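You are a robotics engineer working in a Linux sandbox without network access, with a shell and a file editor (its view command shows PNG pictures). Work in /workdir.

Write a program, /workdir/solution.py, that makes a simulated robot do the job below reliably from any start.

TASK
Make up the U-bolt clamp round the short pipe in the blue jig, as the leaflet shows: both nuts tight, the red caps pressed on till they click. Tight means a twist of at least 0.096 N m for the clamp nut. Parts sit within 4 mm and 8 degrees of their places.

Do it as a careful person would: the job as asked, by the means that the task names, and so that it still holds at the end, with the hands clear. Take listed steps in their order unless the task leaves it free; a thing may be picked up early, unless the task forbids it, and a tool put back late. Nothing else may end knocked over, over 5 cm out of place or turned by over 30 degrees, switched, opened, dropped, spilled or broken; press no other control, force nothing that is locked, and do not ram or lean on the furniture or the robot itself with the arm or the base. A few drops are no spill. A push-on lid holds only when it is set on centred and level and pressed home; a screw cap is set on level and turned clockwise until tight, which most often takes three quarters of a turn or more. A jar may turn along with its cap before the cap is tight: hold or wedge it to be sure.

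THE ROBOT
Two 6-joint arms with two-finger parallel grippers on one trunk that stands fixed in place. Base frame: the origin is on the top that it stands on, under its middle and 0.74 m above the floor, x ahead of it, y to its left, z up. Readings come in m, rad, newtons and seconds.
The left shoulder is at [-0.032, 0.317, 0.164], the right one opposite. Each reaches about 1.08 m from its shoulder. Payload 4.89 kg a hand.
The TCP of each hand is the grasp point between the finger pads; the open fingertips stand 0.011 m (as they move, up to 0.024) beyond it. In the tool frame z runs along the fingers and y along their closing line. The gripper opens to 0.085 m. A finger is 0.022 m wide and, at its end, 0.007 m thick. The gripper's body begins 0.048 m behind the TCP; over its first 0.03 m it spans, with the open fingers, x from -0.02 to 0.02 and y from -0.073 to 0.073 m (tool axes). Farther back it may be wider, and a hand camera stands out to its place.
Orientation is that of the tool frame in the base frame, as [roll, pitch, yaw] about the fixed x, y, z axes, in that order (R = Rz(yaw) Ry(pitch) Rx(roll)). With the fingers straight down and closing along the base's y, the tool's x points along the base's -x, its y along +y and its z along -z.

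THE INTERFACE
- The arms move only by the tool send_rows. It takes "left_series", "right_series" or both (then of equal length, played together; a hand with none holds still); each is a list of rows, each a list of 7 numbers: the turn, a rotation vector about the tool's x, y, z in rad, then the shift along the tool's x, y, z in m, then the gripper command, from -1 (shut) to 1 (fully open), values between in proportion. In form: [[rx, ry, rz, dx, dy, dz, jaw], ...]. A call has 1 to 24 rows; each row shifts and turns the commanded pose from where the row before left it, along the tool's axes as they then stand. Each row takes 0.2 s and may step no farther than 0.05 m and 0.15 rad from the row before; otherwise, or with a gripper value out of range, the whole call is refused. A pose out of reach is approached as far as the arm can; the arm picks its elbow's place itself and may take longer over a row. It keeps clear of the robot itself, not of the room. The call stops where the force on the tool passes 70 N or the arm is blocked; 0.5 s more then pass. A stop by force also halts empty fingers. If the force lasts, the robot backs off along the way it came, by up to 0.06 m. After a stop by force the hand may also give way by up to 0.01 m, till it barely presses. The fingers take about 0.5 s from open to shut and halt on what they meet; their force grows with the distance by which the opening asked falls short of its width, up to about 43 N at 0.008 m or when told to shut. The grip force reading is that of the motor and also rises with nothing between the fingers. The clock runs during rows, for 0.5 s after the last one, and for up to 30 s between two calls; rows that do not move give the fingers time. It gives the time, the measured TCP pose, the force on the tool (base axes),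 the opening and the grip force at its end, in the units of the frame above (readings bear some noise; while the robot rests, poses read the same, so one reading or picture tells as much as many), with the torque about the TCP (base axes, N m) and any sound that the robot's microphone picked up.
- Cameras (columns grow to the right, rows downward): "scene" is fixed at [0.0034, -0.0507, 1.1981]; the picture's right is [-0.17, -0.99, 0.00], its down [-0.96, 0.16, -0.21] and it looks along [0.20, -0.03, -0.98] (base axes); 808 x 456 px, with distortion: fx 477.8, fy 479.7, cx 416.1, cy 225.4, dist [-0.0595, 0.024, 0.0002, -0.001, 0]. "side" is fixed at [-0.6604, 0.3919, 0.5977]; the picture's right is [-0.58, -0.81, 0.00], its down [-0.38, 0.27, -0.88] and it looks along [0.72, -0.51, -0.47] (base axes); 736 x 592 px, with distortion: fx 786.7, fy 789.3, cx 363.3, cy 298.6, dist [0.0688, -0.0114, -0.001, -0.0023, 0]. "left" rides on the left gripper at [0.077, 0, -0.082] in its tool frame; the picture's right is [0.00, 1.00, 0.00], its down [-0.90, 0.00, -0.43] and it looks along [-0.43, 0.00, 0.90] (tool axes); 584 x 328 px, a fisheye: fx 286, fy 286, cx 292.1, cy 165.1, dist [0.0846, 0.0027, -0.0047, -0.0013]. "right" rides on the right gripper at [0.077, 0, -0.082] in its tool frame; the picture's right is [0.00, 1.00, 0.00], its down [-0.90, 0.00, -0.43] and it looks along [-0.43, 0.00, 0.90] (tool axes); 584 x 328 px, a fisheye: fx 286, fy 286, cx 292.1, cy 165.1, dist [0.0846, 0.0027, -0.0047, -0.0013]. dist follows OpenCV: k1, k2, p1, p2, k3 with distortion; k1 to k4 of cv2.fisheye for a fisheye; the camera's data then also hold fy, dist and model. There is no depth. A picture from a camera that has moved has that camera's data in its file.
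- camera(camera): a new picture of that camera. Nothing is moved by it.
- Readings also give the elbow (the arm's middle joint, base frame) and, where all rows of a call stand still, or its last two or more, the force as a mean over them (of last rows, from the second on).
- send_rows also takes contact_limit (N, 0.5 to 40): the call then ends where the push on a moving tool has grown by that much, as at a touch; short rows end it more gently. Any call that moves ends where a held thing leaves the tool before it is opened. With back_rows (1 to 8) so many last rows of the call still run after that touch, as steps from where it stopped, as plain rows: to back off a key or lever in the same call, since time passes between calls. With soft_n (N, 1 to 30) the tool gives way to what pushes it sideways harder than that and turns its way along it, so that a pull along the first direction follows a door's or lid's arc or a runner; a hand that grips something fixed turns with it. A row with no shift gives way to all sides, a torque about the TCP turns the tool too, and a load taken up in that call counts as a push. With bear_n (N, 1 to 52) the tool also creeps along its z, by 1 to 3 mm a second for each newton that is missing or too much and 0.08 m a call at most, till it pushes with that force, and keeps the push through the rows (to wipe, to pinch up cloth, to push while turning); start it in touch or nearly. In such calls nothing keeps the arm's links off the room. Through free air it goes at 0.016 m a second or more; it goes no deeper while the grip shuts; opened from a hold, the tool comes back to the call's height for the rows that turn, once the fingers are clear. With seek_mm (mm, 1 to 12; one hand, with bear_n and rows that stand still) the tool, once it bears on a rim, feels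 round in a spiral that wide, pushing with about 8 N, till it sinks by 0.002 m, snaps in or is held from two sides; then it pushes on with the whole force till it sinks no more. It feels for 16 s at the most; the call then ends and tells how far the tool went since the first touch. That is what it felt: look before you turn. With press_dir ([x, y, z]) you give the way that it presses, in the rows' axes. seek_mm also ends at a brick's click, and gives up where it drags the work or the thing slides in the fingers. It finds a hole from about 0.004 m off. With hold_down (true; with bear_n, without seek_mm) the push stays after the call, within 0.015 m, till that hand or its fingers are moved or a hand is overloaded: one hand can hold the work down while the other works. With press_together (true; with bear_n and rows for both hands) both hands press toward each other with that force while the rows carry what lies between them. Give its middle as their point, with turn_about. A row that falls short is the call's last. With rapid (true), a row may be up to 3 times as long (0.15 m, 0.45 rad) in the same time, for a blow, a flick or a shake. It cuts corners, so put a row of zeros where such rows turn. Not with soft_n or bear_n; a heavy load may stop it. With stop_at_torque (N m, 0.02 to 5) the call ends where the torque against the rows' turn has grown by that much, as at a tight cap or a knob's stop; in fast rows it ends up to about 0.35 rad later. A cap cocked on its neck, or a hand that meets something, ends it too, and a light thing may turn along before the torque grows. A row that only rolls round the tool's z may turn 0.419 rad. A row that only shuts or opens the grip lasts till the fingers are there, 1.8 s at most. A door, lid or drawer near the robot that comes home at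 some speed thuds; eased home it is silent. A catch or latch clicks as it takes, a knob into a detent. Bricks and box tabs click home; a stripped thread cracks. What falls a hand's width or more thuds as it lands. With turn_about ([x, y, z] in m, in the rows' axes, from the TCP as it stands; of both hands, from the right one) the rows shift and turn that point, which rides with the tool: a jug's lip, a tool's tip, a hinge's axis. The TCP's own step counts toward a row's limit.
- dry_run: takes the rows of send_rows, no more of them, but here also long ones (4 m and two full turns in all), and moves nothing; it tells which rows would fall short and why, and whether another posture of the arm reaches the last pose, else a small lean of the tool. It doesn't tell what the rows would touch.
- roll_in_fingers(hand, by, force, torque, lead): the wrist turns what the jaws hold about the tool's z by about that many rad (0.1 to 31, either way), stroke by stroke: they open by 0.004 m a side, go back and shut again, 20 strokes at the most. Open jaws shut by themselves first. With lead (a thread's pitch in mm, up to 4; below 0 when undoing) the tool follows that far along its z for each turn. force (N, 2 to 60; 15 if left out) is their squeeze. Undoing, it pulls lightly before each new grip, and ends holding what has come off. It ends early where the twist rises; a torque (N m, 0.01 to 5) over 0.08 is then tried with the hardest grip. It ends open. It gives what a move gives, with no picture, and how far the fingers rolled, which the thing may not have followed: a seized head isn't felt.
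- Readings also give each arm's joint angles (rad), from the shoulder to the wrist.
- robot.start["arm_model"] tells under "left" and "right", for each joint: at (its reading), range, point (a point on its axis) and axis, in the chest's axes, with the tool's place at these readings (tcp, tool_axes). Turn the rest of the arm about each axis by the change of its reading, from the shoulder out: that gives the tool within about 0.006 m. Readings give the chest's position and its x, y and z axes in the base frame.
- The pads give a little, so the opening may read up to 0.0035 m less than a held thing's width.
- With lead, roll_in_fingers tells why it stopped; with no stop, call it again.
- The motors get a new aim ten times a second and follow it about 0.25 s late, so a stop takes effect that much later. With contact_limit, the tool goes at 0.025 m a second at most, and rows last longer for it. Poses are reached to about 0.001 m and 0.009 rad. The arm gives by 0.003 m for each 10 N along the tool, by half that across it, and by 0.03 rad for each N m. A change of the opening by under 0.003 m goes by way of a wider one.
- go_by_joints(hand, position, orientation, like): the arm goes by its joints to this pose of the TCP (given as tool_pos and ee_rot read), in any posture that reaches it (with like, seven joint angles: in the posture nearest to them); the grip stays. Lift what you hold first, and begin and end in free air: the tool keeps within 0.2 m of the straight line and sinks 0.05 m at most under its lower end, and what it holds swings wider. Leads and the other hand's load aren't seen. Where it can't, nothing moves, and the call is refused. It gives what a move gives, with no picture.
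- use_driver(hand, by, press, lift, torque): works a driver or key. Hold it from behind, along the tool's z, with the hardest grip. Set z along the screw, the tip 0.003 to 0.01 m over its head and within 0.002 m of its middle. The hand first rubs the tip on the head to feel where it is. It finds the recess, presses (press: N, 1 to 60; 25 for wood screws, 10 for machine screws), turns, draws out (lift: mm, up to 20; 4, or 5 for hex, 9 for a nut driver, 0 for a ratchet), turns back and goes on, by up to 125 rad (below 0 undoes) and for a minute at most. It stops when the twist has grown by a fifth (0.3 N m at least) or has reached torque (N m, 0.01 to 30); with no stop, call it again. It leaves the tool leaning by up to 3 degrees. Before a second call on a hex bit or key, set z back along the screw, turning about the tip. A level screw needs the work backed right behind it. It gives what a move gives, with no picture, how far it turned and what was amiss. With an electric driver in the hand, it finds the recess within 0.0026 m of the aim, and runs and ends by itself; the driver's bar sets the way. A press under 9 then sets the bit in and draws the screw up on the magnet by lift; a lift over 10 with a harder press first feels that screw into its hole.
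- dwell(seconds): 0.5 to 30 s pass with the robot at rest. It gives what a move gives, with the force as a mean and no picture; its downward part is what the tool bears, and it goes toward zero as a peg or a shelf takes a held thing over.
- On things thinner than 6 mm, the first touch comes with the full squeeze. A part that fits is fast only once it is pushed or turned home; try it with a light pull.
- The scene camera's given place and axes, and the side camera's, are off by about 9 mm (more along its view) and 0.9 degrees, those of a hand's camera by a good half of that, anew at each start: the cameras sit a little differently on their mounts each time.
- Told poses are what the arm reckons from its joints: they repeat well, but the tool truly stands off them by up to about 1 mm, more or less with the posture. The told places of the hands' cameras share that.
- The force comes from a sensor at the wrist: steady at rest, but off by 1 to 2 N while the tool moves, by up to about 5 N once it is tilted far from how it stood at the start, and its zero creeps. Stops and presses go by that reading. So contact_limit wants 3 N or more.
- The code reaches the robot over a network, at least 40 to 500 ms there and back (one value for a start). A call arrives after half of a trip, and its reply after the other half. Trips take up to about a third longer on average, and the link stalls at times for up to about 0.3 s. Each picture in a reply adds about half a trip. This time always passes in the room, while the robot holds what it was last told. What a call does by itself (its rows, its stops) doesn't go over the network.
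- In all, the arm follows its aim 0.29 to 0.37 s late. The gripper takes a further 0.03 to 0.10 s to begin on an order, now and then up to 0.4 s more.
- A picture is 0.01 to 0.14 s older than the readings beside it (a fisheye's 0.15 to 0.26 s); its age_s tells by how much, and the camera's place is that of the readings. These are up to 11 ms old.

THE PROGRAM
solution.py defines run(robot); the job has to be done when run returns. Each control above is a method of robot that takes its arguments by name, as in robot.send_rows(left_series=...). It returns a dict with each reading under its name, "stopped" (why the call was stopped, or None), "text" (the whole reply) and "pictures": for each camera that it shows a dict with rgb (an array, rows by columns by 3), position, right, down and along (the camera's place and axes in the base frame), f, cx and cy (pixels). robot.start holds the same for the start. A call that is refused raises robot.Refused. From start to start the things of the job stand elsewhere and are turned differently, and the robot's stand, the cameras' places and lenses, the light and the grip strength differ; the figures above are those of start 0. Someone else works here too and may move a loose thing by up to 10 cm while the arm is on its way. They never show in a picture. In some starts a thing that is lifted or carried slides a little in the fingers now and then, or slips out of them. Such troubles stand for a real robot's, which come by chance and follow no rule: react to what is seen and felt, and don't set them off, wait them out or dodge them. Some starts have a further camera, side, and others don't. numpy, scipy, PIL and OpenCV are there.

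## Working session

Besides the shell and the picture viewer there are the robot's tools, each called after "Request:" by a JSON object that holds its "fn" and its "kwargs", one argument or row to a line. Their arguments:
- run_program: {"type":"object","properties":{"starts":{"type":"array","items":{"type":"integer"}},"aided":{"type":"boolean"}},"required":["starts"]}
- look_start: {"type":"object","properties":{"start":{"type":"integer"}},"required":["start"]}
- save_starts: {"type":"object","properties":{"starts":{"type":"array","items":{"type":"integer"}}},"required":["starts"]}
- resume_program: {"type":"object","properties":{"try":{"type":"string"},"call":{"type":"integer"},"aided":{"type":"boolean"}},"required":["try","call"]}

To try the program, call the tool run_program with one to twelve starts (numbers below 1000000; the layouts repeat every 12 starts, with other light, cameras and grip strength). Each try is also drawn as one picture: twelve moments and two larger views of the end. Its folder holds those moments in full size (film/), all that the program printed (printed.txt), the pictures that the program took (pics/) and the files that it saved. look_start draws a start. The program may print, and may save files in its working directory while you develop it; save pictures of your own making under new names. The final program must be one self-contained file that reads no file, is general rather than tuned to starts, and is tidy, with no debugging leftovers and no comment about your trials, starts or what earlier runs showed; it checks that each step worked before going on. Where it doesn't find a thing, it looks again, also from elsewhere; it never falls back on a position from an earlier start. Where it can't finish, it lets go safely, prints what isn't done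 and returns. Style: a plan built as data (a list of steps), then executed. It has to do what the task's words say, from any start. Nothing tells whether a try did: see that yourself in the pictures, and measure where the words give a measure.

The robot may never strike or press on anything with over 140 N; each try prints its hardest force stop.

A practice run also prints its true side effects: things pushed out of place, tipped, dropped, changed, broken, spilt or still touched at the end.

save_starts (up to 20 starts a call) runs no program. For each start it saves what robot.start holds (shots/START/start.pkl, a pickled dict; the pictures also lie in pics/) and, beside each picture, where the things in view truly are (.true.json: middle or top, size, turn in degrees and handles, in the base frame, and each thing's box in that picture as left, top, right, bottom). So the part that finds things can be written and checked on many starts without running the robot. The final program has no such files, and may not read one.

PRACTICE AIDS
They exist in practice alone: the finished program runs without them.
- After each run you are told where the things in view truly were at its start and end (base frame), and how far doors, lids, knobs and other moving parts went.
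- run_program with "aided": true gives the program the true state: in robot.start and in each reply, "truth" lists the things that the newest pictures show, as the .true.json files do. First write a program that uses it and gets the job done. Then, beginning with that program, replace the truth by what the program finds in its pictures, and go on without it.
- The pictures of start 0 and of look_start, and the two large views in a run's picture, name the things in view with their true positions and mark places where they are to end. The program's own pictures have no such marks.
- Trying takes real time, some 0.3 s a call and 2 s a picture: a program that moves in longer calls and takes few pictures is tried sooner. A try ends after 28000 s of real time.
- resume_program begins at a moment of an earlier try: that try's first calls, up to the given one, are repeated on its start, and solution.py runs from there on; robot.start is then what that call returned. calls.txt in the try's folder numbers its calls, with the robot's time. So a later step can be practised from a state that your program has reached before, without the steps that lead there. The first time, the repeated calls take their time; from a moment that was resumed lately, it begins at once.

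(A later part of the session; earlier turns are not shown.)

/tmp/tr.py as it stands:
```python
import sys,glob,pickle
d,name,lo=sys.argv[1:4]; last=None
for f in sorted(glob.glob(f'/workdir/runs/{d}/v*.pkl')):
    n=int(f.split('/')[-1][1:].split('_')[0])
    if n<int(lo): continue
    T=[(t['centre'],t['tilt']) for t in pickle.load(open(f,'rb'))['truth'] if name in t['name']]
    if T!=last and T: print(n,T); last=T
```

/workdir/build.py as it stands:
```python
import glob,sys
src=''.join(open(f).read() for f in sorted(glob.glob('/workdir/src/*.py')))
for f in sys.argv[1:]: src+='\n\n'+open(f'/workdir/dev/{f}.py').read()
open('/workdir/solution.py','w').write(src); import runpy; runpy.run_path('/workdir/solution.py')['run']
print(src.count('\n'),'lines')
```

Request:
{"fn": "run_program", "kwargs": {
  "starts": [200,201,202,203,204,205,206,207,208,209,210,211]
}}

```text
start 200: the program ran to its end; ended at 1039 s after 452 calls; force stops 0; side effects: none; picture: runs/055_start200/film.png
truly, at the start (base frame, m): u-bolt middle [0.157, 0.113, 0.051], turned -63.0 degrees; short pipe middle [0.245, 0.042, 0.021], turned -111.0 degrees; saddle middle [0.06, 0.255, 0.008], turned 143.0 degrees; clamp washer middle [0.25, -0.281, 0.027], turned -76.0 degrees; clamp washer middle [0.264, -0.336, 0.027], turned -76.0 degrees; clamp nut middle [0.088, -0.069, 0.005], turned -13.0 degrees; red thread cap middle [0.154, -0.219, 0.008], turned 162.0 degrees; clamp nut middle [0.052, -0.273, 0.005], turned 147.0 degrees; red thread cap middle [0.282, -0.094, 0.008], turned 164.0 degrees; leaflet middle [0.446, -0.094, 0.133], turned -81.0 degrees; washer board middle [0.257, -0.309, 0.015], turned -76.0 degrees; rack post middle [0.261, -0.664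, 0.128], turned -90.0 degrees
truly, at the end (base frame, m): u-bolt middle [0.19, -0.079, 0.051], turned -89.0 degrees; short pipe middle [0.189, -0.08, 0.042], turned -90.0 degrees; saddle middle [0.19, -0.079, 0.063], turned 90.0 degrees; clamp washer middle [0.19, -0.051, 0.072], turned -12.0 degrees; clamp washer middle [0.19, -0.106, 0.074], turned -69.0 degrees; clamp nut middle [0.19, -0.107, 0.081], turned 31.0 degrees; red thread cap middle [0.19, -0.106, 0.095], turned -153.0 degrees; clamp nut middle [0.189, -0.051, 0.079], turned -150.0 degrees; red thread cap middle [0.189, -0.051, 0.095], turned -150.0 degrees
The clamp is made up: both nuts are tight and both caps have clicked.

start 201: the program ran to its end; ended at 1084 s after 426 calls; force stops 0; side effects: none; picture: runs/055_start201/film.png
truly, at the start (base frame, m): u-bolt middle [0.201, 0.088, 0.051], turned -61.0 degrees; short pipe middle [0.316, 0.292, 0.021], turned 110.0 degrees; saddle middle [0.319, 0.187, 0.008], turned 80.0 degrees; clamp washer middle [0.216, -0.274, 0.027], turned -90.0 degrees; clamp washer middle [0.216, -0.33, 0.027], turned -90.0 degrees; clamp nut middle [0.004, -0.281, 0.005], turned -58.0 degrees; red thread cap middle [0.234, -0.211, 0.008], turned 43.0 degrees; clamp nut middle [0.129, -0.259, 0.005], turned 89.0 degrees; red thread cap middle [0.241, -0.176, 0.008], turned 2.0 degrees; leaflet middle [0.472, -0.113, 0.133], turned -89.0 degrees; rack post middle [0.261, -0.664, 0.128], turned -90.0 degrees; washer board middle [0.216, -0.302, 0.015], turned -90.0 degrees
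truly, at the end (base frame, m): u-bolt middle [0.19, -0.08, 0.051], turned -90.0 degrees; short pipe middle [0.19, -0.08, 0.042], turned 90.0 degrees; saddle middle [0.191, -0.081, 0.063], turned 91.0 degrees; clamp washer middle [0.191, -0.053, 0.074], turned -66.0 degrees; clamp washer middle [0.191, -0.109, 0.072], turned -62.0 degrees; clamp nut middle [0.191, -0.109, 0.08], turned -30.0 degrees; red thread cap middle [0.191, -0.109, 0.094], turned 28.0 degrees; clamp nut middle [0.191, -0.053, 0.08], turned 90.0 degrees; red thread cap middle [0.191, -0.053, 0.095], turned 16.0 degrees
The clamp is made up: both nuts are tight and both caps have clicked.

start 202: the program ran to its end; ended at 1065 s after 485 calls; force stops 0; side effects: none; picture: runs/055_start202/film.png
truly, at the start (base frame, m): u-bolt middle [0.26, 0.151, 0.051], turned -72.0 degrees; short pipe middle [0.371, 0.317, 0.021], turned -90.0 degrees; saddle middle [0.054, 0.109, 0.008], turned 76.0 degrees; clamp washer middle [0.232, -0.222, 0.027], turned -114.0 degrees; clamp washer middle [0.209, -0.274, 0.027], turned -114.0 degrees; clamp nut middle [0.259, -0.117, 0.005], turned -169.0 degrees; red thread cap middle [0.023, -0.109, 0.008], turned -51.0 degrees; clamp nut middle [0.1, -0.11, 0.005], turned -72.0 degrees; red thread cap middle [0.11, -0.026, 0.008], turned 109.0 degrees; rack post middle [0.261, -0.614, 0.128], turned -90.0 degrees; leaflet middle [0.459, -0.069, 0.133], turned -87.0 degrees; rack post middle [0.261, -0.686, 0.128], turned -90.0 degrees; washer board middle [0.22, -0.248, 0.015], turned -114.0 degrees
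truly, at the end (base frame, m): u-bolt middle [0.19, -0.029, 0.051], turned -90.0 degrees; short pipe middle [0.19, -0.029, 0.042], turned -90.0 degrees; saddle middle [0.19, -0.029, 0.063], turned 91.0 degrees; clamp washer middle [0.19, -0.001, 0.072], turned -9.0 degrees; clamp washer middle [0.19, -0.057, 0.074], turned -102.0 degrees; clamp nut middle [0.189, -0.001, 0.08], turned 91.0 degrees; red thread cap middle [0.189, -0.001, 0.094], turned -126.0 degrees; clamp nut middle [0.189, -0.057, 0.08], turned -31.0 degrees; red thread cap middle [0.189, -0.057, 0.095], turned -52.0 degrees
put on the left nut: the nut is not where it was seen
The clamp is made up: both nuts are tight and both caps have clicked.

start 203: the program ran to its end; ended at 1143 s after 482 calls; force stops 0; side effects: none; picture: runs/055_start203/film.png
truly, at the start (base frame, m): u-bolt middle [0.171, 0.108, 0.051], turned -120.0 degrees; short pipe middle [0.04, 0.274, 0.021], turned -8.0 degrees; saddle middle [0.329, 0.287, 0.008], turned 5.0 degrees; clamp washer middle [0.087, -0.245, 0.027], turned -51.0 degrees; clamp washer middle [0.122, -0.288, 0.027], turned -51.0 degrees; clamp nut middle [0.078, -0.129, 0.005], turned 16.0 degrees; red thread cap middle [0.082, -0.089, 0.008], turned -25.0 degrees; clamp nut middle [0.277, -0.163, 0.005], turned -121.0 degrees; red thread cap middle [0.235, -0.405, 0.008], turned 140.0 degrees; leaflet middle [0.428, -0.063, 0.133], turned -95.0 degrees
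truly, at the end (base frame, m): u-bolt middle [0.19, -0.081, 0.051], turned -90.0 degrees; short pipe middle [0.189, -0.08, 0.042], turned 90.0 degrees; saddle middle [0.189, -0.08, 0.063], turned -90.0 degrees; clamp washer middle [0.19, -0.053, 0.073], turned -120.0 degrees; clamp washer middle [0.19, -0.108, 0.073], turned -99.0 degrees; clamp nut middle [0.189, -0.053, 0.081], turned -29.0 degrees; red thread cap middle [0.189, -0.053, 0.095], turned 19.0 degrees; clamp nut middle [0.189, -0.109, 0.08], turned -150.0 degrees; red thread cap middle [0.189, -0.109, 0.094], turned 158.0 degrees
lay the pipe between its legs: the pipe is not where it was seen
The clamp is made up: both nuts are tight and both caps have clicked.

start 204: the program ran to its end; ended at 1310 s after 536 calls; force stops 0; side effects: none; picture: runs/055_start204/film.png
truly, at the start (base frame, m): u-bolt middle [0.207, 0.146, 0.051], turned -82.0 degrees; short pipe middle [0.296, 0.295, 0.021], turned 52.0 degrees; saddle middle [0.001, 0.165, 0.008], turned 68.0 degrees; clamp washer middle [0.164, -0.155, 0.027], turned -75.0 degrees; clamp washer middle [0.178, -0.209, 0.027], turned -75.0 degrees; clamp nut middle [0.131, -0.323, 0.005], turned 49.0 degrees; red thread cap middle [0.065, -0.266, 0.008], turned 102.0 degrees; clamp nut middle [0.238, 0.049, 0.005], turned -153.0 degrees; red thread cap middle [-0.004, -0.282, 0.008], turned 28.0 degrees; leaflet middle [0.413, -0.057, 0.133], turned -76.0 degrees; rack post middle [0.211, -0.614, 0.128], turned -90.0 degrees; rack post middle [0.211, -0.686, 0.128], turned -90.0 degrees; post holder middle [0.215, -0.65, 0.015], turned -90.0 degrees; black holder middle [0.208, 0.146, 0.026], turned -82.0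 degrees; washer board middle [0.171, -0.182, 0.015], turned -75.0 degrees; yellow sign middle [0.101, -0.69, 0.03], turned -90.0 degrees
truly, at the end (base frame, m): u-bolt middle [0.14, -0.029, 0.051], turned -90.0 degrees; short pipe middle [0.139, -0.03, 0.042], turned 89.0 degrees; saddle middle [0.14, -0.03, 0.063], turned 89.0 degrees; clamp washer middle [0.14, -0.001, 0.073], turned 31.0 degrees; clamp washer middle [0.14, -0.057, 0.073], turned -26.0 degrees; clamp nut middle [0.14, -0.057, 0.081], turned -31.0 degrees; red thread cap middle [0.139, -0.001, 0.094], turned 58.0 degrees; clamp nut middle [0.139, -0.001, 0.08], turned 151.0 degrees; red thread cap middle [0.139, -0.057, 0.095], turned 134.0 degrees
put the saddle over the legs: the saddle slipped out of the fingers
put the saddle over the legs: the fingers did not close squarely on the saddle
put the saddle over the legs: the saddle slipped out of the fingers
The clamp is made up: both nuts are tight and both caps have clicked.

start 205: the simulator could not run this start; take another

start 206: the program ran to its end; ended at 991 s after 456 calls; force stops 0; side effects: none; picture: runs/055_start206/film.png
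truly, at the start (base frame, m): u-bolt middle [0.166, 0.09, 0.051], turned -87.0 degrees; short pipe middle [0.084, 0.049, 0.021], turned 2.0 degrees; saddle middle [0.305, 0.145, 0.008], turned -149.0 degrees; clamp washer middle [0.233, -0.263, 0.027], turned -99.0 degrees; clamp washer middle [0.224, -0.319, 0.027], turned -99.0 degrees; clamp nut middle [0.341, -0.142, 0.005], turned -163.0 degrees; red thread cap middle [0.307, -0.322, 0.008], turned -111.0 degrees; clamp nut middle [0.082, -0.113, 0.005], turned 88.0 degrees; red thread cap middle [0.32, -0.387, 0.008], turned 7.0 degrees; leaflet middle [0.484, -0.165, 0.133], turned -94.0 degrees; rack post middle [0.261, -0.664, 0.128], turned -90.0 degrees; rack post middle [0.261, -0.736, 0.128], turned -90.0 degrees; post holder middle [0.265, -0.7, 0.015], turned -90.0 degrees; washer board middle [0.229, -0.291, 0.015], turned -99.0 degrees; black holder middle [0.167, 0.09, 0.026], turned -87.0 degrees; yellow sign middle [0.151, -0.74, 0.03], turned -90.0 degrees
truly, at the end (base frame, m): u-bolt middle [0.191, -0.079, 0.051], turned -90.0 degrees; short pipe middle [0.191, -0.08, 0.042], turned -90.0 degrees; saddle middle [0.19, -0.08, 0.063], turned -90.0 degrees; clamp washer middle [0.19, -0.051, 0.073], turned -74.0 degrees; clamp washer middle [0.19, -0.107, 0.073], turned -104.0 degrees; clamp nut middle [0.191, -0.107, 0.081], turned -151.0 degrees; red thread cap middle [0.192, -0.051, 0.094], turned -97.0 degrees; clamp nut middle [0.191, -0.051, 0.08], turned 30.0 degrees; red thread cap middle [0.192, -0.107, 0.095], turned 48.0 degrees
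The clamp is made up: both nuts are tight and both caps have clicked.

start 207: the program ran to its end; ended at 1230 s after 542 calls; force stops 0; side effects: none; picture: runs/055_start207/film.png
truly, at the start (base frame, m): u-bolt middle [0.229, 0.18, 0.051], turned -90.0 degrees; short pipe middle [0.054, 0.249, 0.021], turned -18.0 degrees; saddle middle [0.31, 0.031, 0.008], turned 48.0 degrees; clamp washer middle [0.168, -0.142, 0.027], turned -97.0 degrees; clamp washer middle [0.161, -0.197, 0.027], turned -97.0 degrees; clamp nut middle [0.179, -0.309, 0.005], turned 119.0 degrees; red thread cap middle [0.167, 0.123, 0.008], turned -132.0 degrees; clamp nut middle [-0.023, -0.097, 0.005], turned 99.0 degrees; red thread cap middle [0.322, -0.163, 0.008], turned 36.0 degrees; leaflet middle [0.471, 0.029, 0.133], turned -87.0 degrees; black holder middle [0.23, 0.18, 0.026], turned -90.0 degrees
truly, at the end (base frame, m): u-bolt middle [0.19, -0.029, 0.051], turned -90.0 degrees; short pipe middle [0.189, -0.03, 0.042], turned 89.0 degrees; saddle middle [0.19, -0.029, 0.063], turned 90.0 degrees; clamp washer middle [0.191, -0.001, 0.073], turned -2.0 degrees; clamp washer middle [0.19, -0.057, 0.073], turned -90.0 degrees; clamp nut middle [0.191, -0.057, 0.081], turned -150.0 degrees; red thread cap middle [0.191, -0.057, 0.095], turned -176.0 degrees; clamp nut middle [0.191, -0.001, 0.08], turned 88.0 degrees; red thread cap middle [0.191, -0.001, 0.094], turned 19.0 degrees
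lay the pipe between its legs: the pipe slipped out of the fingers
lay the pipe between its legs: the pipe slipped out of the fingers
lay the pipe between its legs: the pipe slipped out of the fingers
put on the left nut: the nut is not where it was seen
The clamp is made up: both nuts are tight and both caps have clicked.

start 208: the program ran to its end; ended at 1020 s after 461 calls; force stops 0; side effects: none; picture: runs/055_start208/film.png
truly, at the start (base frame, m): u-bolt middle [0.224, 0.102, 0.051], turned -96.0 degrees; short pipe middle [0.108, 0.107, 0.021], turned 120.0 degrees; saddle middle [0.045, -0.103, 0.008], turned 112.0 degrees; clamp washer middle [0.235, -0.328, 0.027], turned -104.0 degrees; clamp washer middle [0.222, -0.382, 0.027], turned -104.0 degrees; clamp nut middle [0.081, -0.189, 0.005], turned -43.0 degrees; red thread cap middle [0.252, -0.178, 0.008], turned 34.0 degrees; clamp nut middle [0.259, 0.009, 0.005], turned -135.0 degrees; red thread cap middle [0.166, -0.217, 0.008], turned 160.0 degrees; leaflet middle [0.438, 0.011, 0.133], turned -98.0 degrees; rack post middle [0.261, -0.664, 0.128], turned -90.0 degrees; rack post middle [0.261, -0.736, 0.128], turned -90.0 degrees; post holder middle [0.265, -0.7, 0.015], turned -90.0 degrees; washer board middle [0.228, -0.355, 0.015], turned -104.0 degrees; black holder middle [0.225, 0.102, 0.026], turned -96.0 degrees
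truly, at the end (base frame, m): u-bolt middle [0.19, -0.08, 0.051], turned -90.0 degrees; short pipe middle [0.189, -0.08, 0.042], turned 89.0 degrees; saddle middle [0.189, -0.08, 0.063], turned 89.0 degrees; clamp washer middle [0.19, -0.053, 0.074], turned -62.0 degrees; clamp washer middle [0.19, -0.109, 0.072], turned -64.0 degrees; clamp nut middle [0.19, -0.109, 0.08], turned -31.0 degrees; red thread cap middle [0.19, -0.053, 0.095], turned 48.0 degrees; clamp nut middle [0.19, -0.053, 0.081], turned -91.0 degrees; red thread cap middle [0.19, -0.109, 0.095], turned 175.0 degrees
The clamp is made up: both nuts are tight and both caps have clicked.

start 209: the program ran to its end; ended at 1084 s after 499 calls; force stops 0; side effects: none; picture: runs/055_start209/film.png
truly, at the start (base frame, m): u-bolt middle [0.25, 0.151, 0.051], turned -76.0 degrees; short pipe middle [0.027, 0.094, 0.021], turned 95.0 degrees; saddle middle [0.375, 0.29, 0.008], turned 120.0 degrees; clamp washer middle [0.233, -0.261, 0.027], turned -93.0 degrees; clamp washer middle [0.23, -0.317, 0.027], turned -93.0 degrees; clamp nut middle [0.4, -0.342, 0.005], turned -5.0 degrees; red thread cap middle [0.194, -0.17, 0.008], turned -46.0 degrees; clamp nut middle [0.067, -0.058, 0.005], turned 100.0 degrees; red thread cap middle [0.041, -0.264, 0.008], turned 8.0 degrees; leaflet middle [0.457, -0.03, 0.133], turned -93.0 degrees; rack post middle [0.261, -0.614, 0.128], turned -90.0 degrees; rack post middle [0.261, -0.686, 0.128], turned -90.0 degrees; post holder middle [0.265, -0.65, 0.015], turned -90.0 degrees; washer board middle [0.232, -0.289, 0.015], turned -93.0 degrees
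truly, at the end (base frame, m): u-bolt middle [0.19, -0.029, 0.051], turned -90.0 degrees; short pipe middle [0.191, -0.03, 0.042], turned 89.0 degrees; saddle middle [0.19, -0.029, 0.063], turned 89.0 degrees; clamp washer middle [0.19, -0.001, 0.073], turned -1.0 degrees; clamp washer middle [0.19, -0.057, 0.073], turned -94.0 degrees; clamp nut middle [0.191, -0.001, 0.08], turned 30.0 degrees; red thread cap middle [0.191, -0.001, 0.094], turned -30.0 degrees; clamp nut middle [0.191, -0.057, 0.081], turned 92.0 degrees; red thread cap middle [0.191, -0.057, 0.095], turned 56.0 degrees
The clamp is made up: both nuts are tight and both caps have clicked.

start 210: the program ran to its end; ended at 1112 s after 583 calls; force stops 0; side effects: none; picture: runs/055_start210/film.png
truly, at the start (base frame, m): u-bolt middle [0.285, 0.073, 0.051], turned -91.0 degrees; short pipe middle [0.097, 0.16, 0.021], turned -114.0 degrees; saddle middle [0.303, -0.123, 0.008], turned -147.0 degrees; clamp washer middle [0.272, -0.242, 0.027], turned -71.0 degrees; clamp washer middle [0.289, -0.295, 0.027], turned -71.0 degrees; clamp nut middle [0.101, -0.229, 0.005], turned -173.0 degrees; red thread cap middle [0.138, -0.32, 0.008], turned -48.0 degrees; clamp nut middle [-0.019, -0.347, 0.005], turned 139.0 degrees; red thread cap middle [0.087, -0.16, 0.008], turned 76.0 degrees; leaflet middle [0.483, -0.113, 0.133], turned -97.0 degrees; rack post middle [0.261, -0.664, 0.128], turned -90.0 degrees; rack post middle [0.261, -0.736, 0.128], turned -90.0 degrees; black holder middle [0.286, 0.073, 0.026], turned -91.0 degrees; washer board middle [0.28, -0.268, 0.015], turned -71.0 degrees; post holder middle [0.265, -0.7, 0.015], turned -90.0 degrees
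truly, at the end (base frame, m): u-bolt middle [0.191, -0.08, 0.051], turned -90.0 degrees; short pipe middle [0.19, -0.08, 0.042], turned -91.0 degrees; saddle middle [0.19, -0.081, 0.063], turned -90.0 degrees; clamp washer middle [0.191, -0.053, 0.074], turned -123.0 degrees; clamp washer middle [0.191, -0.109, 0.072], turned -20.0 degrees; clamp nut middle [0.191, -0.053, 0.081], turned -151.0 degrees; red thread cap middle [0.192, -0.109, 0.094], turned -90.0 degrees; clamp nut middle [0.191, -0.109, 0.079], turned -31.0 degrees; red thread cap middle [0.192, -0.054, 0.096], turned 93.0 degrees
put on the right nut: the nut lies too near the robot for this grasp
put on the right cap: the cap is not where it was seen
The clamp is made up: both nuts are tight and both caps have clicked.

start 211: the program ran to its end; ended at 1203 s after 497 calls; force stops 0; side effects: none; picture: runs/055_start211/film.png
truly, at the start (base frame, m): u-bolt middle [0.287, 0.115, 0.051], turned -88.0 degrees; short pipe middle [0.278, -0.01, 0.021], turned -1.0 degrees; saddle middle [0.063, -0.096, 0.008], turned -45.0 degrees; clamp washer middle [0.302, -0.264, 0.027], turned -74.0 degrees; clamp washer middle [0.318, -0.318, 0.027], turned -74.0 degrees; clamp nut middle [-0.018, -0.178, 0.005], turned -38.0 degrees; red thread cap middle [0.291, -0.123, 0.008], turned 81.0 degrees; clamp nut middle [0.291, -0.166, 0.005], turned 39.0 degrees; red thread cap middle [0.116, -0.304, 0.008], turned -11.0 degrees; leaflet middle [0.459, 0.036, 0.133], turned -89.0 degrees; rack post middle [0.261, -0.664, 0.128], turned -90.0 degrees; rack post middle [0.261, -0.736, 0.128], turned -90.0 degrees; black holder middle [0.287, 0.115, 0.026], turned -88.0 degrees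; washer board middle [0.31, -0.291, 0.015], turned -74.0 degrees; post holder middle [0.265, -0.7, 0.015], turned -90.0 degrees
truly, at the end (base frame, m): u-bolt middle [0.19, -0.079, 0.051], turned -90.0 degrees; short pipe middle [0.189, -0.08, 0.042], turned -91.0 degrees; saddle middle [0.19, -0.079, 0.063], turned -91.0 degrees; clamp washer middle [0.19, -0.051, 0.072], turned 56.0 degrees; clamp washer middle [0.19, -0.107, 0.074], turned 57.0 degrees; clamp nut middle [0.19, -0.107, 0.081], turned -151.0 degrees; red thread cap middle [0.19, -0.05, 0.094], turned 125.0 degrees; clamp nut middle [0.19, -0.051, 0.079], turned 150.0 degrees; red thread cap middle [0.19, -0.106, 0.096], turned 94.0 degrees
The clamp is made up: both nuts are tight and both caps have clicked.
```

View /workdir/runs/055_start207/film.png

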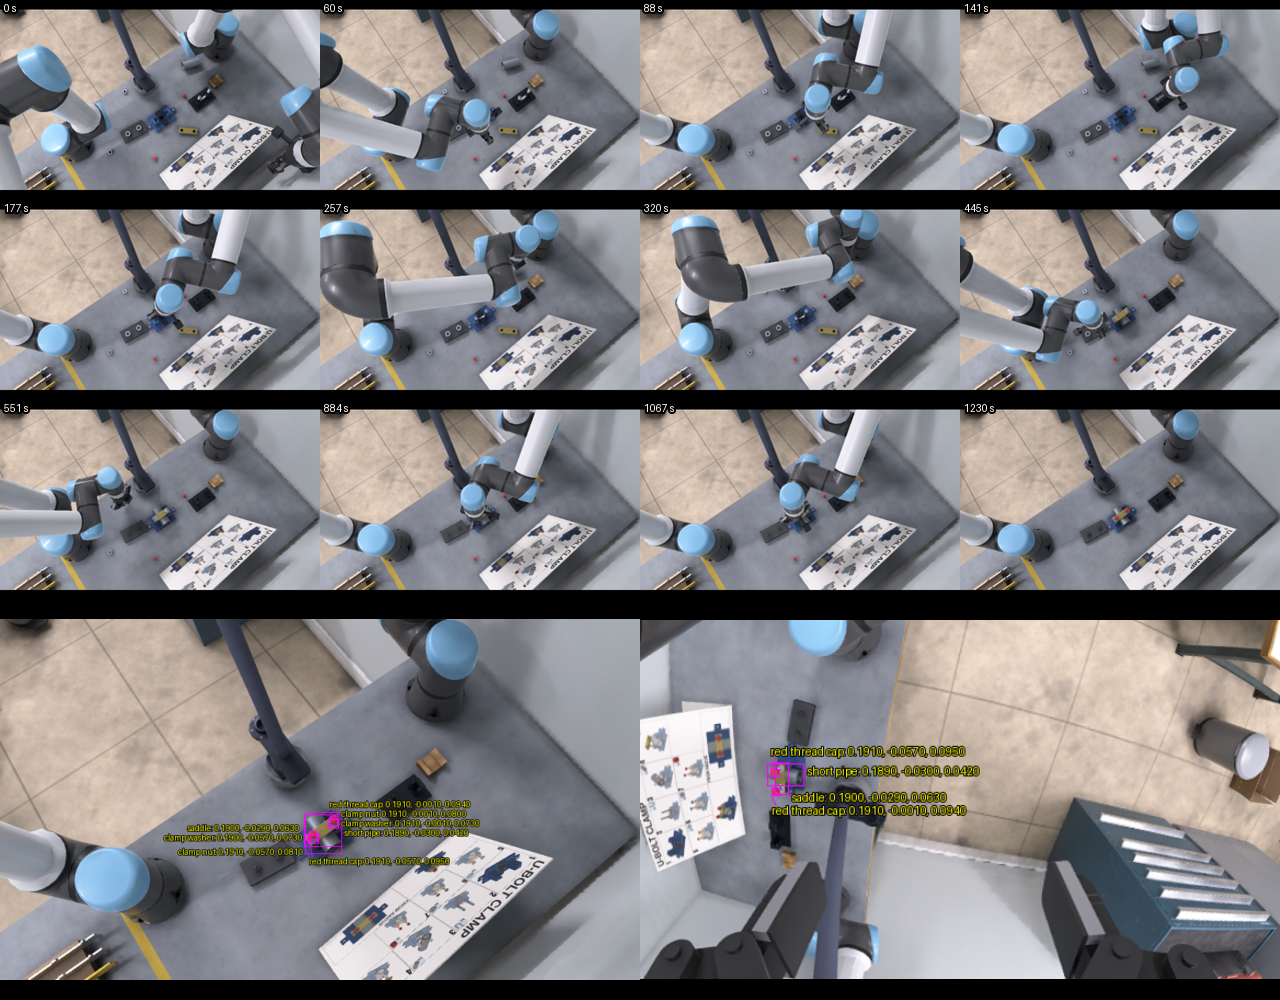

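```bash
cd /workdir; ls runs/055_start205 2>&1 | head; cat > /tmp/ends.py <<'E'
import glob,cv2,numpy as np,sys
ims=[]
for d in sorted(glob.glob(f'/workdir/runs/{sys.argv[1]}_*')):
    f=sorted(glob.glob(d+'/pics/*.png'),key=lambda f:int(f.split('/')[-1].split('_')[0]))
    if not f: continue
    im=cv2.imread(f[-1])[70:250,172:412]; im=cv2.resize(im,None,fx=1.3,fy=1.3,interpolation=cv2.INTER_CUBIC); cv2.putText(im,d[-3:],(3,14),0,.5,(0,255,255),1); ims.append(im)
while len(ims)%4: ims.append(ims[0]*0)
cv2.imwrite('/tmp/ends.png',np.vstack([np.hstack(ims[i:i+4]) for i in range(0,len(ims),4)]))
E
python /tmp/ends.py 055
```

```text
ls: cannot access 'runs/055_start205': No such file or directory
```

View /tmp/ends.png

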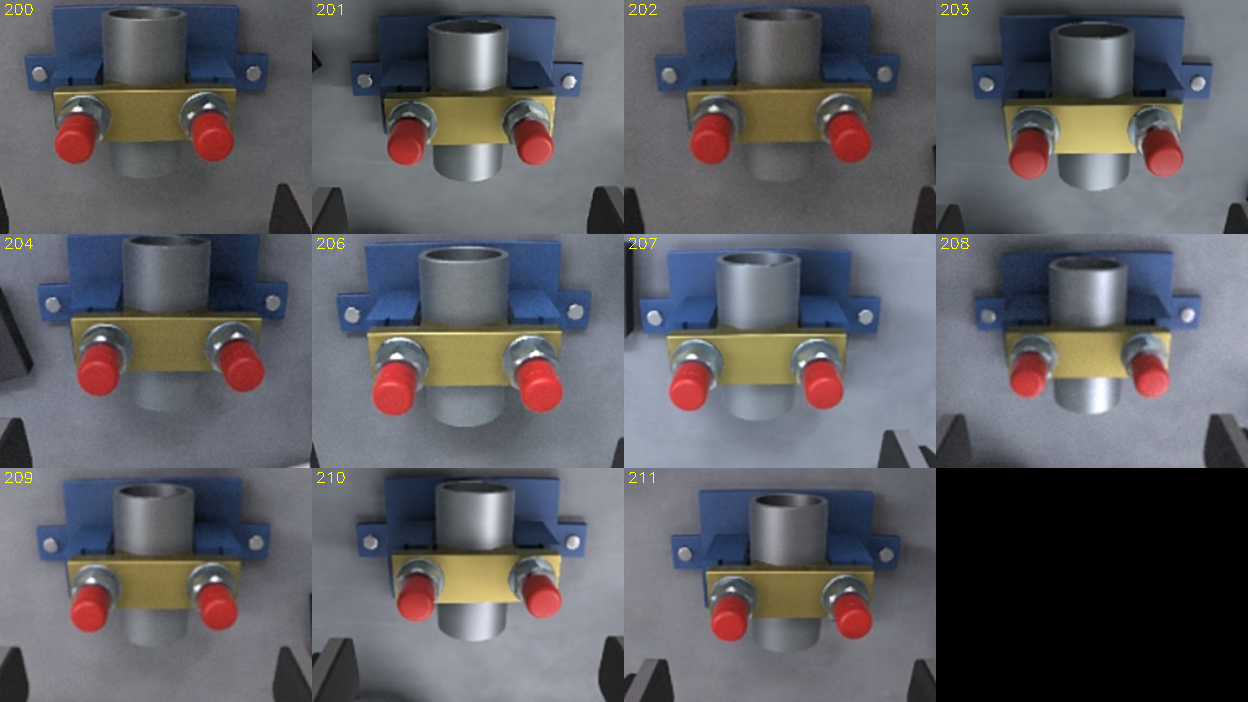

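```bash
cd /workdir && grep -c "pipe slipped" runs/046_*/printed.txt | grep -v ":0"; python build.py harness
```

```text
runs/046_start102/printed.txt:1
runs/046_start103/printed.txt:2
runs/046_start110/printed.txt:1
2041 lines
```

Request:
{"fn": "run_program", "kwargs": {
  "starts": [207,204],
  "aided": true
}}

```text
start 207: the program ran to its end; ended at 1061 s after 440 calls; force stops 0; side effects: none; picture: runs/056_start207/film.png
truly, at the start (base frame, m): u-bolt middle [0.229, 0.18, 0.051], turned -90.0 degrees; short pipe middle [0.054, 0.249, 0.021], turned -18.0 degrees; saddle middle [0.31, 0.031, 0.008], turned 48.0 degrees; clamp washer middle [0.168, -0.142, 0.027], turned -97.0 degrees; clamp washer middle [0.161, -0.197, 0.027], turned -97.0 degrees; clamp nut middle [0.179, -0.309, 0.005], turned 119.0 degrees; red thread cap middle [0.167, 0.123, 0.008], turned -132.0 degrees; clamp nut middle [-0.023, -0.097, 0.005], turned 99.0 degrees; red thread cap middle [0.322, -0.163, 0.008], turned 36.0 degrees; leaflet middle [0.471, 0.029, 0.133], turned -87.0 degrees; black holder middle [0.23, 0.18, 0.026], turned -90.0 degrees
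truly, at the end (base frame, m): u-bolt middle [0.19, -0.029, 0.051], turned -90.0 degrees; short pipe middle [0.19, -0.03, 0.042], turned -89.0 degrees; saddle middle [0.19, -0.029, 0.063], turned 90.0 degrees; clamp washer middle [0.19, -0.001, 0.072], turned 14.0 degrees; clamp washer middle [0.19, -0.057, 0.074], turned -97.0 degrees; clamp nut middle [0.191, -0.057, 0.081], turned -148.0 degrees; red thread cap middle [0.191, -0.056, 0.095], turned -174.0 degrees; clamp nut middle [0.191, -0.001, 0.079], turned 30.0 degrees; red thread cap middle [0.191, 0.0, 0.094], turned 17.0 degrees
The clamp is made up: both nuts are tight and both caps have clicked.

start 204: the program ran to its end; ended at 1682 s after 607 calls; force stops 0; side effects: none; picture: runs/056_start204/film.png
truly, at the start (base frame, m): u-bolt middle [0.207, 0.146, 0.051], turned -82.0 degrees; short pipe middle [0.296, 0.295, 0.021], turned 52.0 degrees; saddle middle [0.001, 0.165, 0.008], turned 68.0 degrees; clamp washer middle [0.164, -0.155, 0.027], turned -75.0 degrees; clamp washer middle [0.178, -0.209, 0.027], turned -75.0 degrees; clamp nut middle [0.131, -0.323, 0.005], turned 49.0 degrees; red thread cap middle [0.065, -0.266, 0.008], turned 102.0 degrees; clamp nut middle [0.238, 0.049, 0.005], turned -153.0 degrees; red thread cap middle [-0.004, -0.282, 0.008], turned 28.0 degrees; leaflet middle [0.413, -0.057, 0.133], turned -76.0 degrees; rack post middle [0.211, -0.614, 0.128], turned -90.0 degrees; rack post middle [0.211, -0.686, 0.128], turned -90.0 degrees; post holder middle [0.215, -0.65, 0.015], turned -90.0 degrees; black holder middle [0.208, 0.146, 0.026], turned -82.0 degrees; washer board middle [0.171, -0.182, 0.015], turned -75.0 degrees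; yellow sign middle [0.101, -0.69, 0.03], turned -90.0 degrees
truly, at the end (base frame, m): u-bolt middle [0.14, -0.029, 0.051], turned -90.0 degrees; short pipe middle [0.141, -0.03, 0.042], turned 91.0 degrees; saddle middle [0.14, -0.029, 0.063], turned -90.0 degrees; clamp washer middle [0.14, -0.001, 0.072], turned -32.0 degrees; clamp washer middle [0.14, -0.057, 0.074], turned -45.0 degrees; clamp nut middle [0.14, -0.057, 0.081], turned -28.0 degrees; red thread cap middle [0.141, -0.001, 0.094], turned 58.0 degrees; clamp nut middle [0.141, -0.001, 0.08], turned 150.0 degrees; red thread cap middle [0.141, -0.057, 0.095], turned 135.0 degrees
stand the U-bolt in the jig: the U-bolt slipped out of the fingers
stand the U-bolt in the jig: the fingers did not close squarely on the U-bolt
stand the U-bolt in the jig: the U-bolt is not where it was seen
stand the U-bolt in the jig: the fingers met something over the U-bolt
stand the U-bolt in the jig: the fingers met something over the U-bolt
stand the U-bolt in the jig: neither hand can get at the U-bolt
The clamp is made up: both nuts are tight and both caps have clicked.
```

```bash
cd /workdir && python build.py && cmp solution.py /tmp/solution_055.py && echo same; awk '$2>195 && $2<400 && $4=="camera"' runs/055_start207/calls.txt | awk '{printf "%s@%s ",$1,$2}'; echo; ls runs/055_start207/pics | grep png | tr '\n' ' ' | cut -c1-900; grep -n -E "SETBACK|GRASP U" runs/056_start204/log.txt | cut -c1-150
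```

```text
1972 lines
same
107@208.4 115@225.0 118@230.5 134@253.9 139@260.3 142@265.8 154@285.1 157@290.1 162@296.6 165@302.0 179@324.1 183@329.2 186@334.5 198@352.1 208@370.9 220@390.2 225@395.0 
000_left.png 000_right.png 000_scene.png 000_side.png 001_right.png 002_left.png 010_right.png 016_right.png 020_right.png 023_right.png 026_right.png 029_right.png 038_left.png 041_left.png 045_left.png 047_left.png 051_left.png 055_left.png 058_left.png 061_left.png 065_left.png 071_left.png 075_left.png 086_left.png 099_left.png 109_left.png 118_left.png 129_left.png 138_right.png 142_right.png 159_right.png 165_right.png 168_right.png 181_right.png 185_right.png 190_right.png 194_right.png 209_right.png 213_right.png 216_right.png 229_right.png 240_right.png 253_right.png 258_right.png 262_right.png 272_right.png 280_right.png 285_right.png 288_right.png 301_right.png 308_right.png 313_right.png 316_right.png 328_right.png 339_right.png 344_right.png 348_right.png 356_right.png 359_right.png 372_right.png 380_right.png 390_left.png 393_left.png 405_left.png 413_left.png 415_left.png 
101:GRASP U-bolt left 0 plain roomy [208. 147.  88.] [-0.19 -0.03 -0.98]
121:SETBACK the U-bolt slipped out of the fingers
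144:GRASP U-bolt left 0 plain roomy [209. 138.  82.] [-0.2  -0.01 -0.98]
165:SETBACK the fingers did not close squarely on the U-bolt
213:GRASP U-bolt left 0 plain roomy [210. 138.  89.] [-0.2  -0.03 -0.98]
221:SETBACK the U-bolt is not where it was seen
251:GRASP U-bolt right 0 plain roomy [207. 138.  79.] [ 0.37  0.08 -0.93]
270:SETBACK the fingers met something over the U-bolt
274:GRASP U-bolt right 0 plain roomy [200. 145.  79.] [ 0.28 -0.01 -0.96]
293:SETBACK the fingers met something over the U-bolt
296:SETBACK neither hand can get at the U-bolt
326:GRASP U-bolt right 0 plain roomy [210. 143.  88.] [-0.4  -0.13 -0.91]
```

```bash
cd /workdir && python - <<'E'
import cv2,numpy as np
ims=[]
for n in (138,142,159,165,168,181,185,190,194,209,213,216):
    im=cv2.resize(cv2.imread(f'runs/055_start207/pics/{n}_right.png'),None,fx=.75,fy=.75); cv2.putText(im,str(n),(3,14),0,.5,(0,255,255),1); ims.append(im)
cv2.imwrite('/tmp/m.png',np.vstack([np.hstack(ims[i:i+3]) for i in range(0,12,3)]))
E
sed -n '118,136p;165,180p' runs/055_start207/calls.txt | awk '{printf "%s@%s:%s ",$1,$2,substr($4,1,3)}'; echo; python /tmp/tr.py 056_start204 u-bolt 60 | head -8; sed -n '101,146p' runs/056_start204/log.txt | cut -c1-150 | grep -v -E "keep.*(cap|nut|washer|saddle|rest|pipe)"
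```

```text
118@230.5:cam 119@230.9:dry 120@232.3:sen 121@233.6:sen 122@235.0:sen 123@236.3:sen 124@237.6:sen 125@240.7:sen 126@242.0:sen 127@243.9:sen 128@245.9:sen 129@247.0:sen 130@247.2:dry 131@248.5:sen 132@250.5:dry 133@253.6:sen 134@253.9:cam 135@256.4:sen 136@256.7:dry 165@302.0:cam 166@302.5:dry 167@303.8:sen 168@305.1:sen 169@306.4:sen 170@307.7:sen 171@309.0:sen 172@312.0:sen 173@313.3:sen 174@315.3:sen 175@317.0:sen 176@317.2:dry 177@320.3:sen 178@323.9:sen 179@324.1:cam 180@327.1:sen 
64 [([0.208, 0.144, 0.059], 21)]
90 [([0.208, 0.143, 0.059], 20)]
185 [([0.14, -0.03, 0.124], 1)]
196 [([0.14, -0.03, 0.051], 1)]
232 [([0.14, -0.029, 0.051], 1)]
319 [([0.14, -0.03, 0.051], 1)]
351 [([0.141, -0.029, 0.051], 1)]
380 [([0.14, -0.029, 0.051], 1)]
GRASP U-bolt left 0 plain roomy [208. 147.  88.] [-0.19 -0.03 -0.98]
#51 follow<travel<come_down l 120.3 cpu37 [207.7 146.8 162.1] F [0.2, -1.1, 0.2] op 0.0852 0.1  
#52 look come_down<pick_up<pick_up
    keep v52 holder [207.4 146.4] 0.91 err 0.7
    keep v52 U-bolt [206.8 146.4] 0.65 err [ 0. -0. -1.] tilt 0/1
#54 feel<come_down<pick_up l 124.4 cpu38 [208.  146.7 133. ] F [-0.1, -0.7, 0.7] op 0.0852 0.1  
#55 look come_down<pick_up<pick_up
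    keep v55 holder [208.  146.5] 0.87 err 0.5
    keep v55 U-bolt [207.1 146.6] 0.69 err [-0. -1. -1.] tilt 0/1
#57 feel<come_down<pick_up l 127.2 cpu38 [207.9 146.7 133.1] F [-0.2, -0.9, 0.4] op 0.0852 0.1  
    AIM [208.1 146.7 127.7]
#58 glide<settle<settle l 128.6 cpu38 [208.  146.6 128.1] F [-0.2, -0.7, 0.5] op 0.0852 0.0  
#59 feel<come_down<pick_up l 131.8 cpu38 [208.1 146.5  88.3] F [-0.1, -0.8, 0.4] op 0.0852 0.1  
#60 jaws<close_on<pick_up l 133.2 cpu38 [208.2 146.6  88.6] F [0.6, -0.7, 1.2] op 0.0676 21.0  
#61 glide<pick_up<pick_up l 135.2 cpu38 [208.1 146.6 108.6] F [0.1, -0.7, -1.9] op 0.0676 21.4  
#62 glide<rise<pick_up l 137.0 cpu38 [207.5 146.8 166.5] F [0.0, -0.3, -0.1] op 0.0572 0.0  
SETBACK the U-bolt slipped out of the fingers
#63 follow<travel<search l 140.2 cpu39 [250.   69.6 200.1] F [-0.2, -0.4, 0.2] op 0.0036 0.0  
#64 look search<fetch<mount
    keep v64 holder [206.9 146.9] 0.90 err 1.4
    scan v64 U-bolt [204.1 168.5] 0.42 err [  4. -21.  31.] tilt 11/21
#66 follow<travel<search l 156.3 cpu51 [249.7  70.7 200.6] F [0.1, -0.2, -0.8] op 0.0036 0.2  
#67 look search<fetch<mount
    keep v67 holder [206.9 146.9] 0.86 err 1.4
#69 follow<travel<search l 174.7 cpu65 [248.9 170.1 200. ] F [0.1, -1.3, 0.4] op 0.0036 0.0  
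#70 look search<fetch<mount
    keep v70 holder [206.9 146.2] 0.86 err 1.2
    scan v70 U-bolt [207.7 139.3] 0.61 err [ 0.  5. 13.] tilt 1/21
#71 jaws<may_descend<choose_grasp l 193.9 cpu82 [249.  170.1 199.9] F [-0.1, -0.8, 0.2] op 0.0848 0.0  
GRASP U-bolt left 0 plain roomy [209. 138.  82.] [-0.2  -0.01 -0.98]
#73 follow<travel<come_down l 195.9 cpu82 [209.7 138.6 156.5] F [0.3, -0.9, 0.3] op 0.0848 0.1  
#74 look come_down<pick_up<pick_up
```

View /tmp/m.png

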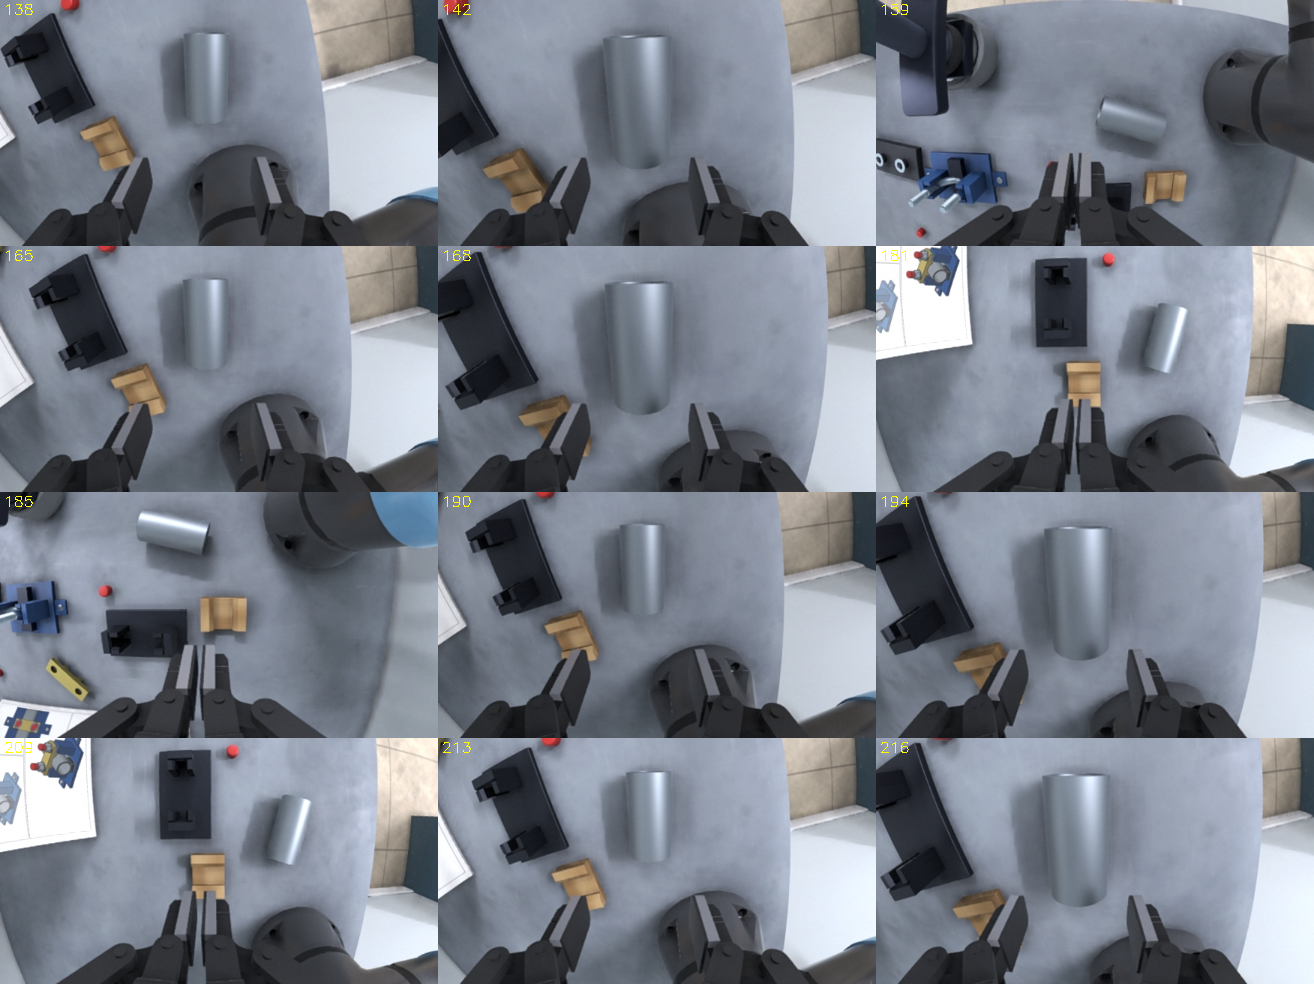

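```bash
cd /workdir && for r in 056_start204 056_start207 054_start74 054_start79; do echo $r $(grep "jaws<close_on" runs/$r/log.txt | grep -o "op [0-9.]* [0-9.]*" | cut -c4- | tr ' \n' ': ') ; done; cat > dev/probe.py <<'E'
def run(robot):
    print(robot.start['left_opening'],robot.start['left_grasp_force'])
    for op in (0.050,0.04,0.02,0.0):
        r=robot.send_rows(left_series=[[0,0,0,0,0,0,2*op/.085-1]]*4); print(op,r['left_opening'],r['left_grasp_force'])
E
python build.py probe
```

```text
056_start204 0.0676:21.0 0.0716:21.4 0.0688:22.4 0.042:22.0 0.026:21.5 0.026:22.0 0.0241:20.5 0.0241:21.1 0.0192:21.9 0.0192:22.0 0.0192:21.5 0.016:20.9 0.0156:22.2
056_start207 0.0677:28.5 0.042:30.2 0.026:29.3 0.024:28.8 0.024:29.4 0.0192:28.5 0.0192:29.7 0.0156:29.2 0.016:30.1
054_start74 0.0676:35.3 0.042:36.6 0.042:37.2 0.026:36.0 0.0239:35.3 0.0239:34.3 0.0192:35.6 0.0188:36.4 0.0155:36.9 0.016:36.9 0.0155:36.8 0.0155:34.2 0.016:35.5 0.02:36.8 0.016:37.0 0.0153:31.5 0.0192:37.0 0.0148:37.2 0.0155:36.6 0.016:34.9 0.0155:33.0 0.016:36.8
054_start79 0.0676:27.4 0.0422:29.6 0.0258:30.0 0.0239:29.8 0.0239:29.5 0.0186:29.8 0.0194:27.4 0.0194:28.6 0.016:29.2 0.016:29.2 0.016:29.8 0.016:28.6 0.016:29.3 0.0156:27.3 0.016:28.0
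1978 lines
```

Request:
{"fn": "resume_program", "kwargs": {
  "try": "056_start204",
  "call": 60
}}

```text
start 204: the program ran to its end; ended at 141 s after 4 calls; force stops 0; side effects: uc bolt is still touched; picture: runs/057_start204/film.png
truly, at the start (base frame, m): u-bolt middle [0.207, 0.146, 0.051], turned -82.0 degrees; short pipe middle [0.296, 0.295, 0.021], turned 52.0 degrees; saddle middle [0.001, 0.165, 0.008], turned 68.0 degrees; clamp washer middle [0.164, -0.155, 0.027], turned -75.0 degrees; clamp washer middle [0.178, -0.209, 0.027], turned -75.0 degrees; clamp nut middle [0.131, -0.323, 0.005], turned 49.0 degrees; red thread cap middle [0.065, -0.266, 0.008], turned 102.0 degrees; clamp nut middle [0.238, 0.049, 0.005], turned -153.0 degrees; red thread cap middle [-0.004, -0.282, 0.008], turned 28.0 degrees; leaflet middle [0.413, -0.057, 0.133], turned -76.0 degrees; rack post middle [0.211, -0.614, 0.128], turned -90.0 degrees; rack post middle [0.211, -0.686, 0.128], turned -90.0 degrees; post holder middle [0.215, -0.65, 0.015], turned -90.0 degrees; black holder middle [0.208, 0.146, 0.026], turned -82.0 degrees; washer board middle [0.171, -0.182, 0.015], turned -75.0 degrees; yellow sign middle [0.101, -0.69, 0.03], turned -90.0 degrees
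truly, at the end (base frame, m): u-bolt middle [0.207, 0.146, 0.051], turned -82.0 degrees; short pipe middle [0.296, 0.295, 0.021], turned 52.0 degrees; saddle middle [0.001, 0.165, 0.008], turned 68.0 degrees; clamp washer middle [0.164, -0.155, 0.027], turned -75.0 degrees; clamp washer middle [0.178, -0.209, 0.027], turned -75.0 degrees; clamp nut middle [0.131, -0.323, 0.005], turned 49.0 degrees; red thread cap middle [0.065, -0.266, 0.008], turned 102.0 degrees; clamp nut middle [0.238, 0.049, 0.005], turned -153.0 degrees; red thread cap middle [-0.004, -0.282, 0.008], turned 28.0 degrees; black holder middle [0.208, 0.146, 0.026], turned -82.0 degrees; pipe rest middle [0.15, 0.29, 0.01], turned -90.0 degrees; leaflet middle [0.413, -0.057, 0.133], turned -76.0 degrees; washer board middle [0.171, -0.182, 0.015], turned -75.0 degrees
0.0676 21.7
0.05 0.0676 21.4
0.04 0.0676 21.3
0.02 0.0676 21.5
0.0 0.0676 21.3
```

```bash
cd /workdir && python build.py && cmp solution.py /tmp/solution_055.py && echo same
```

```text
1972 lines
same
```

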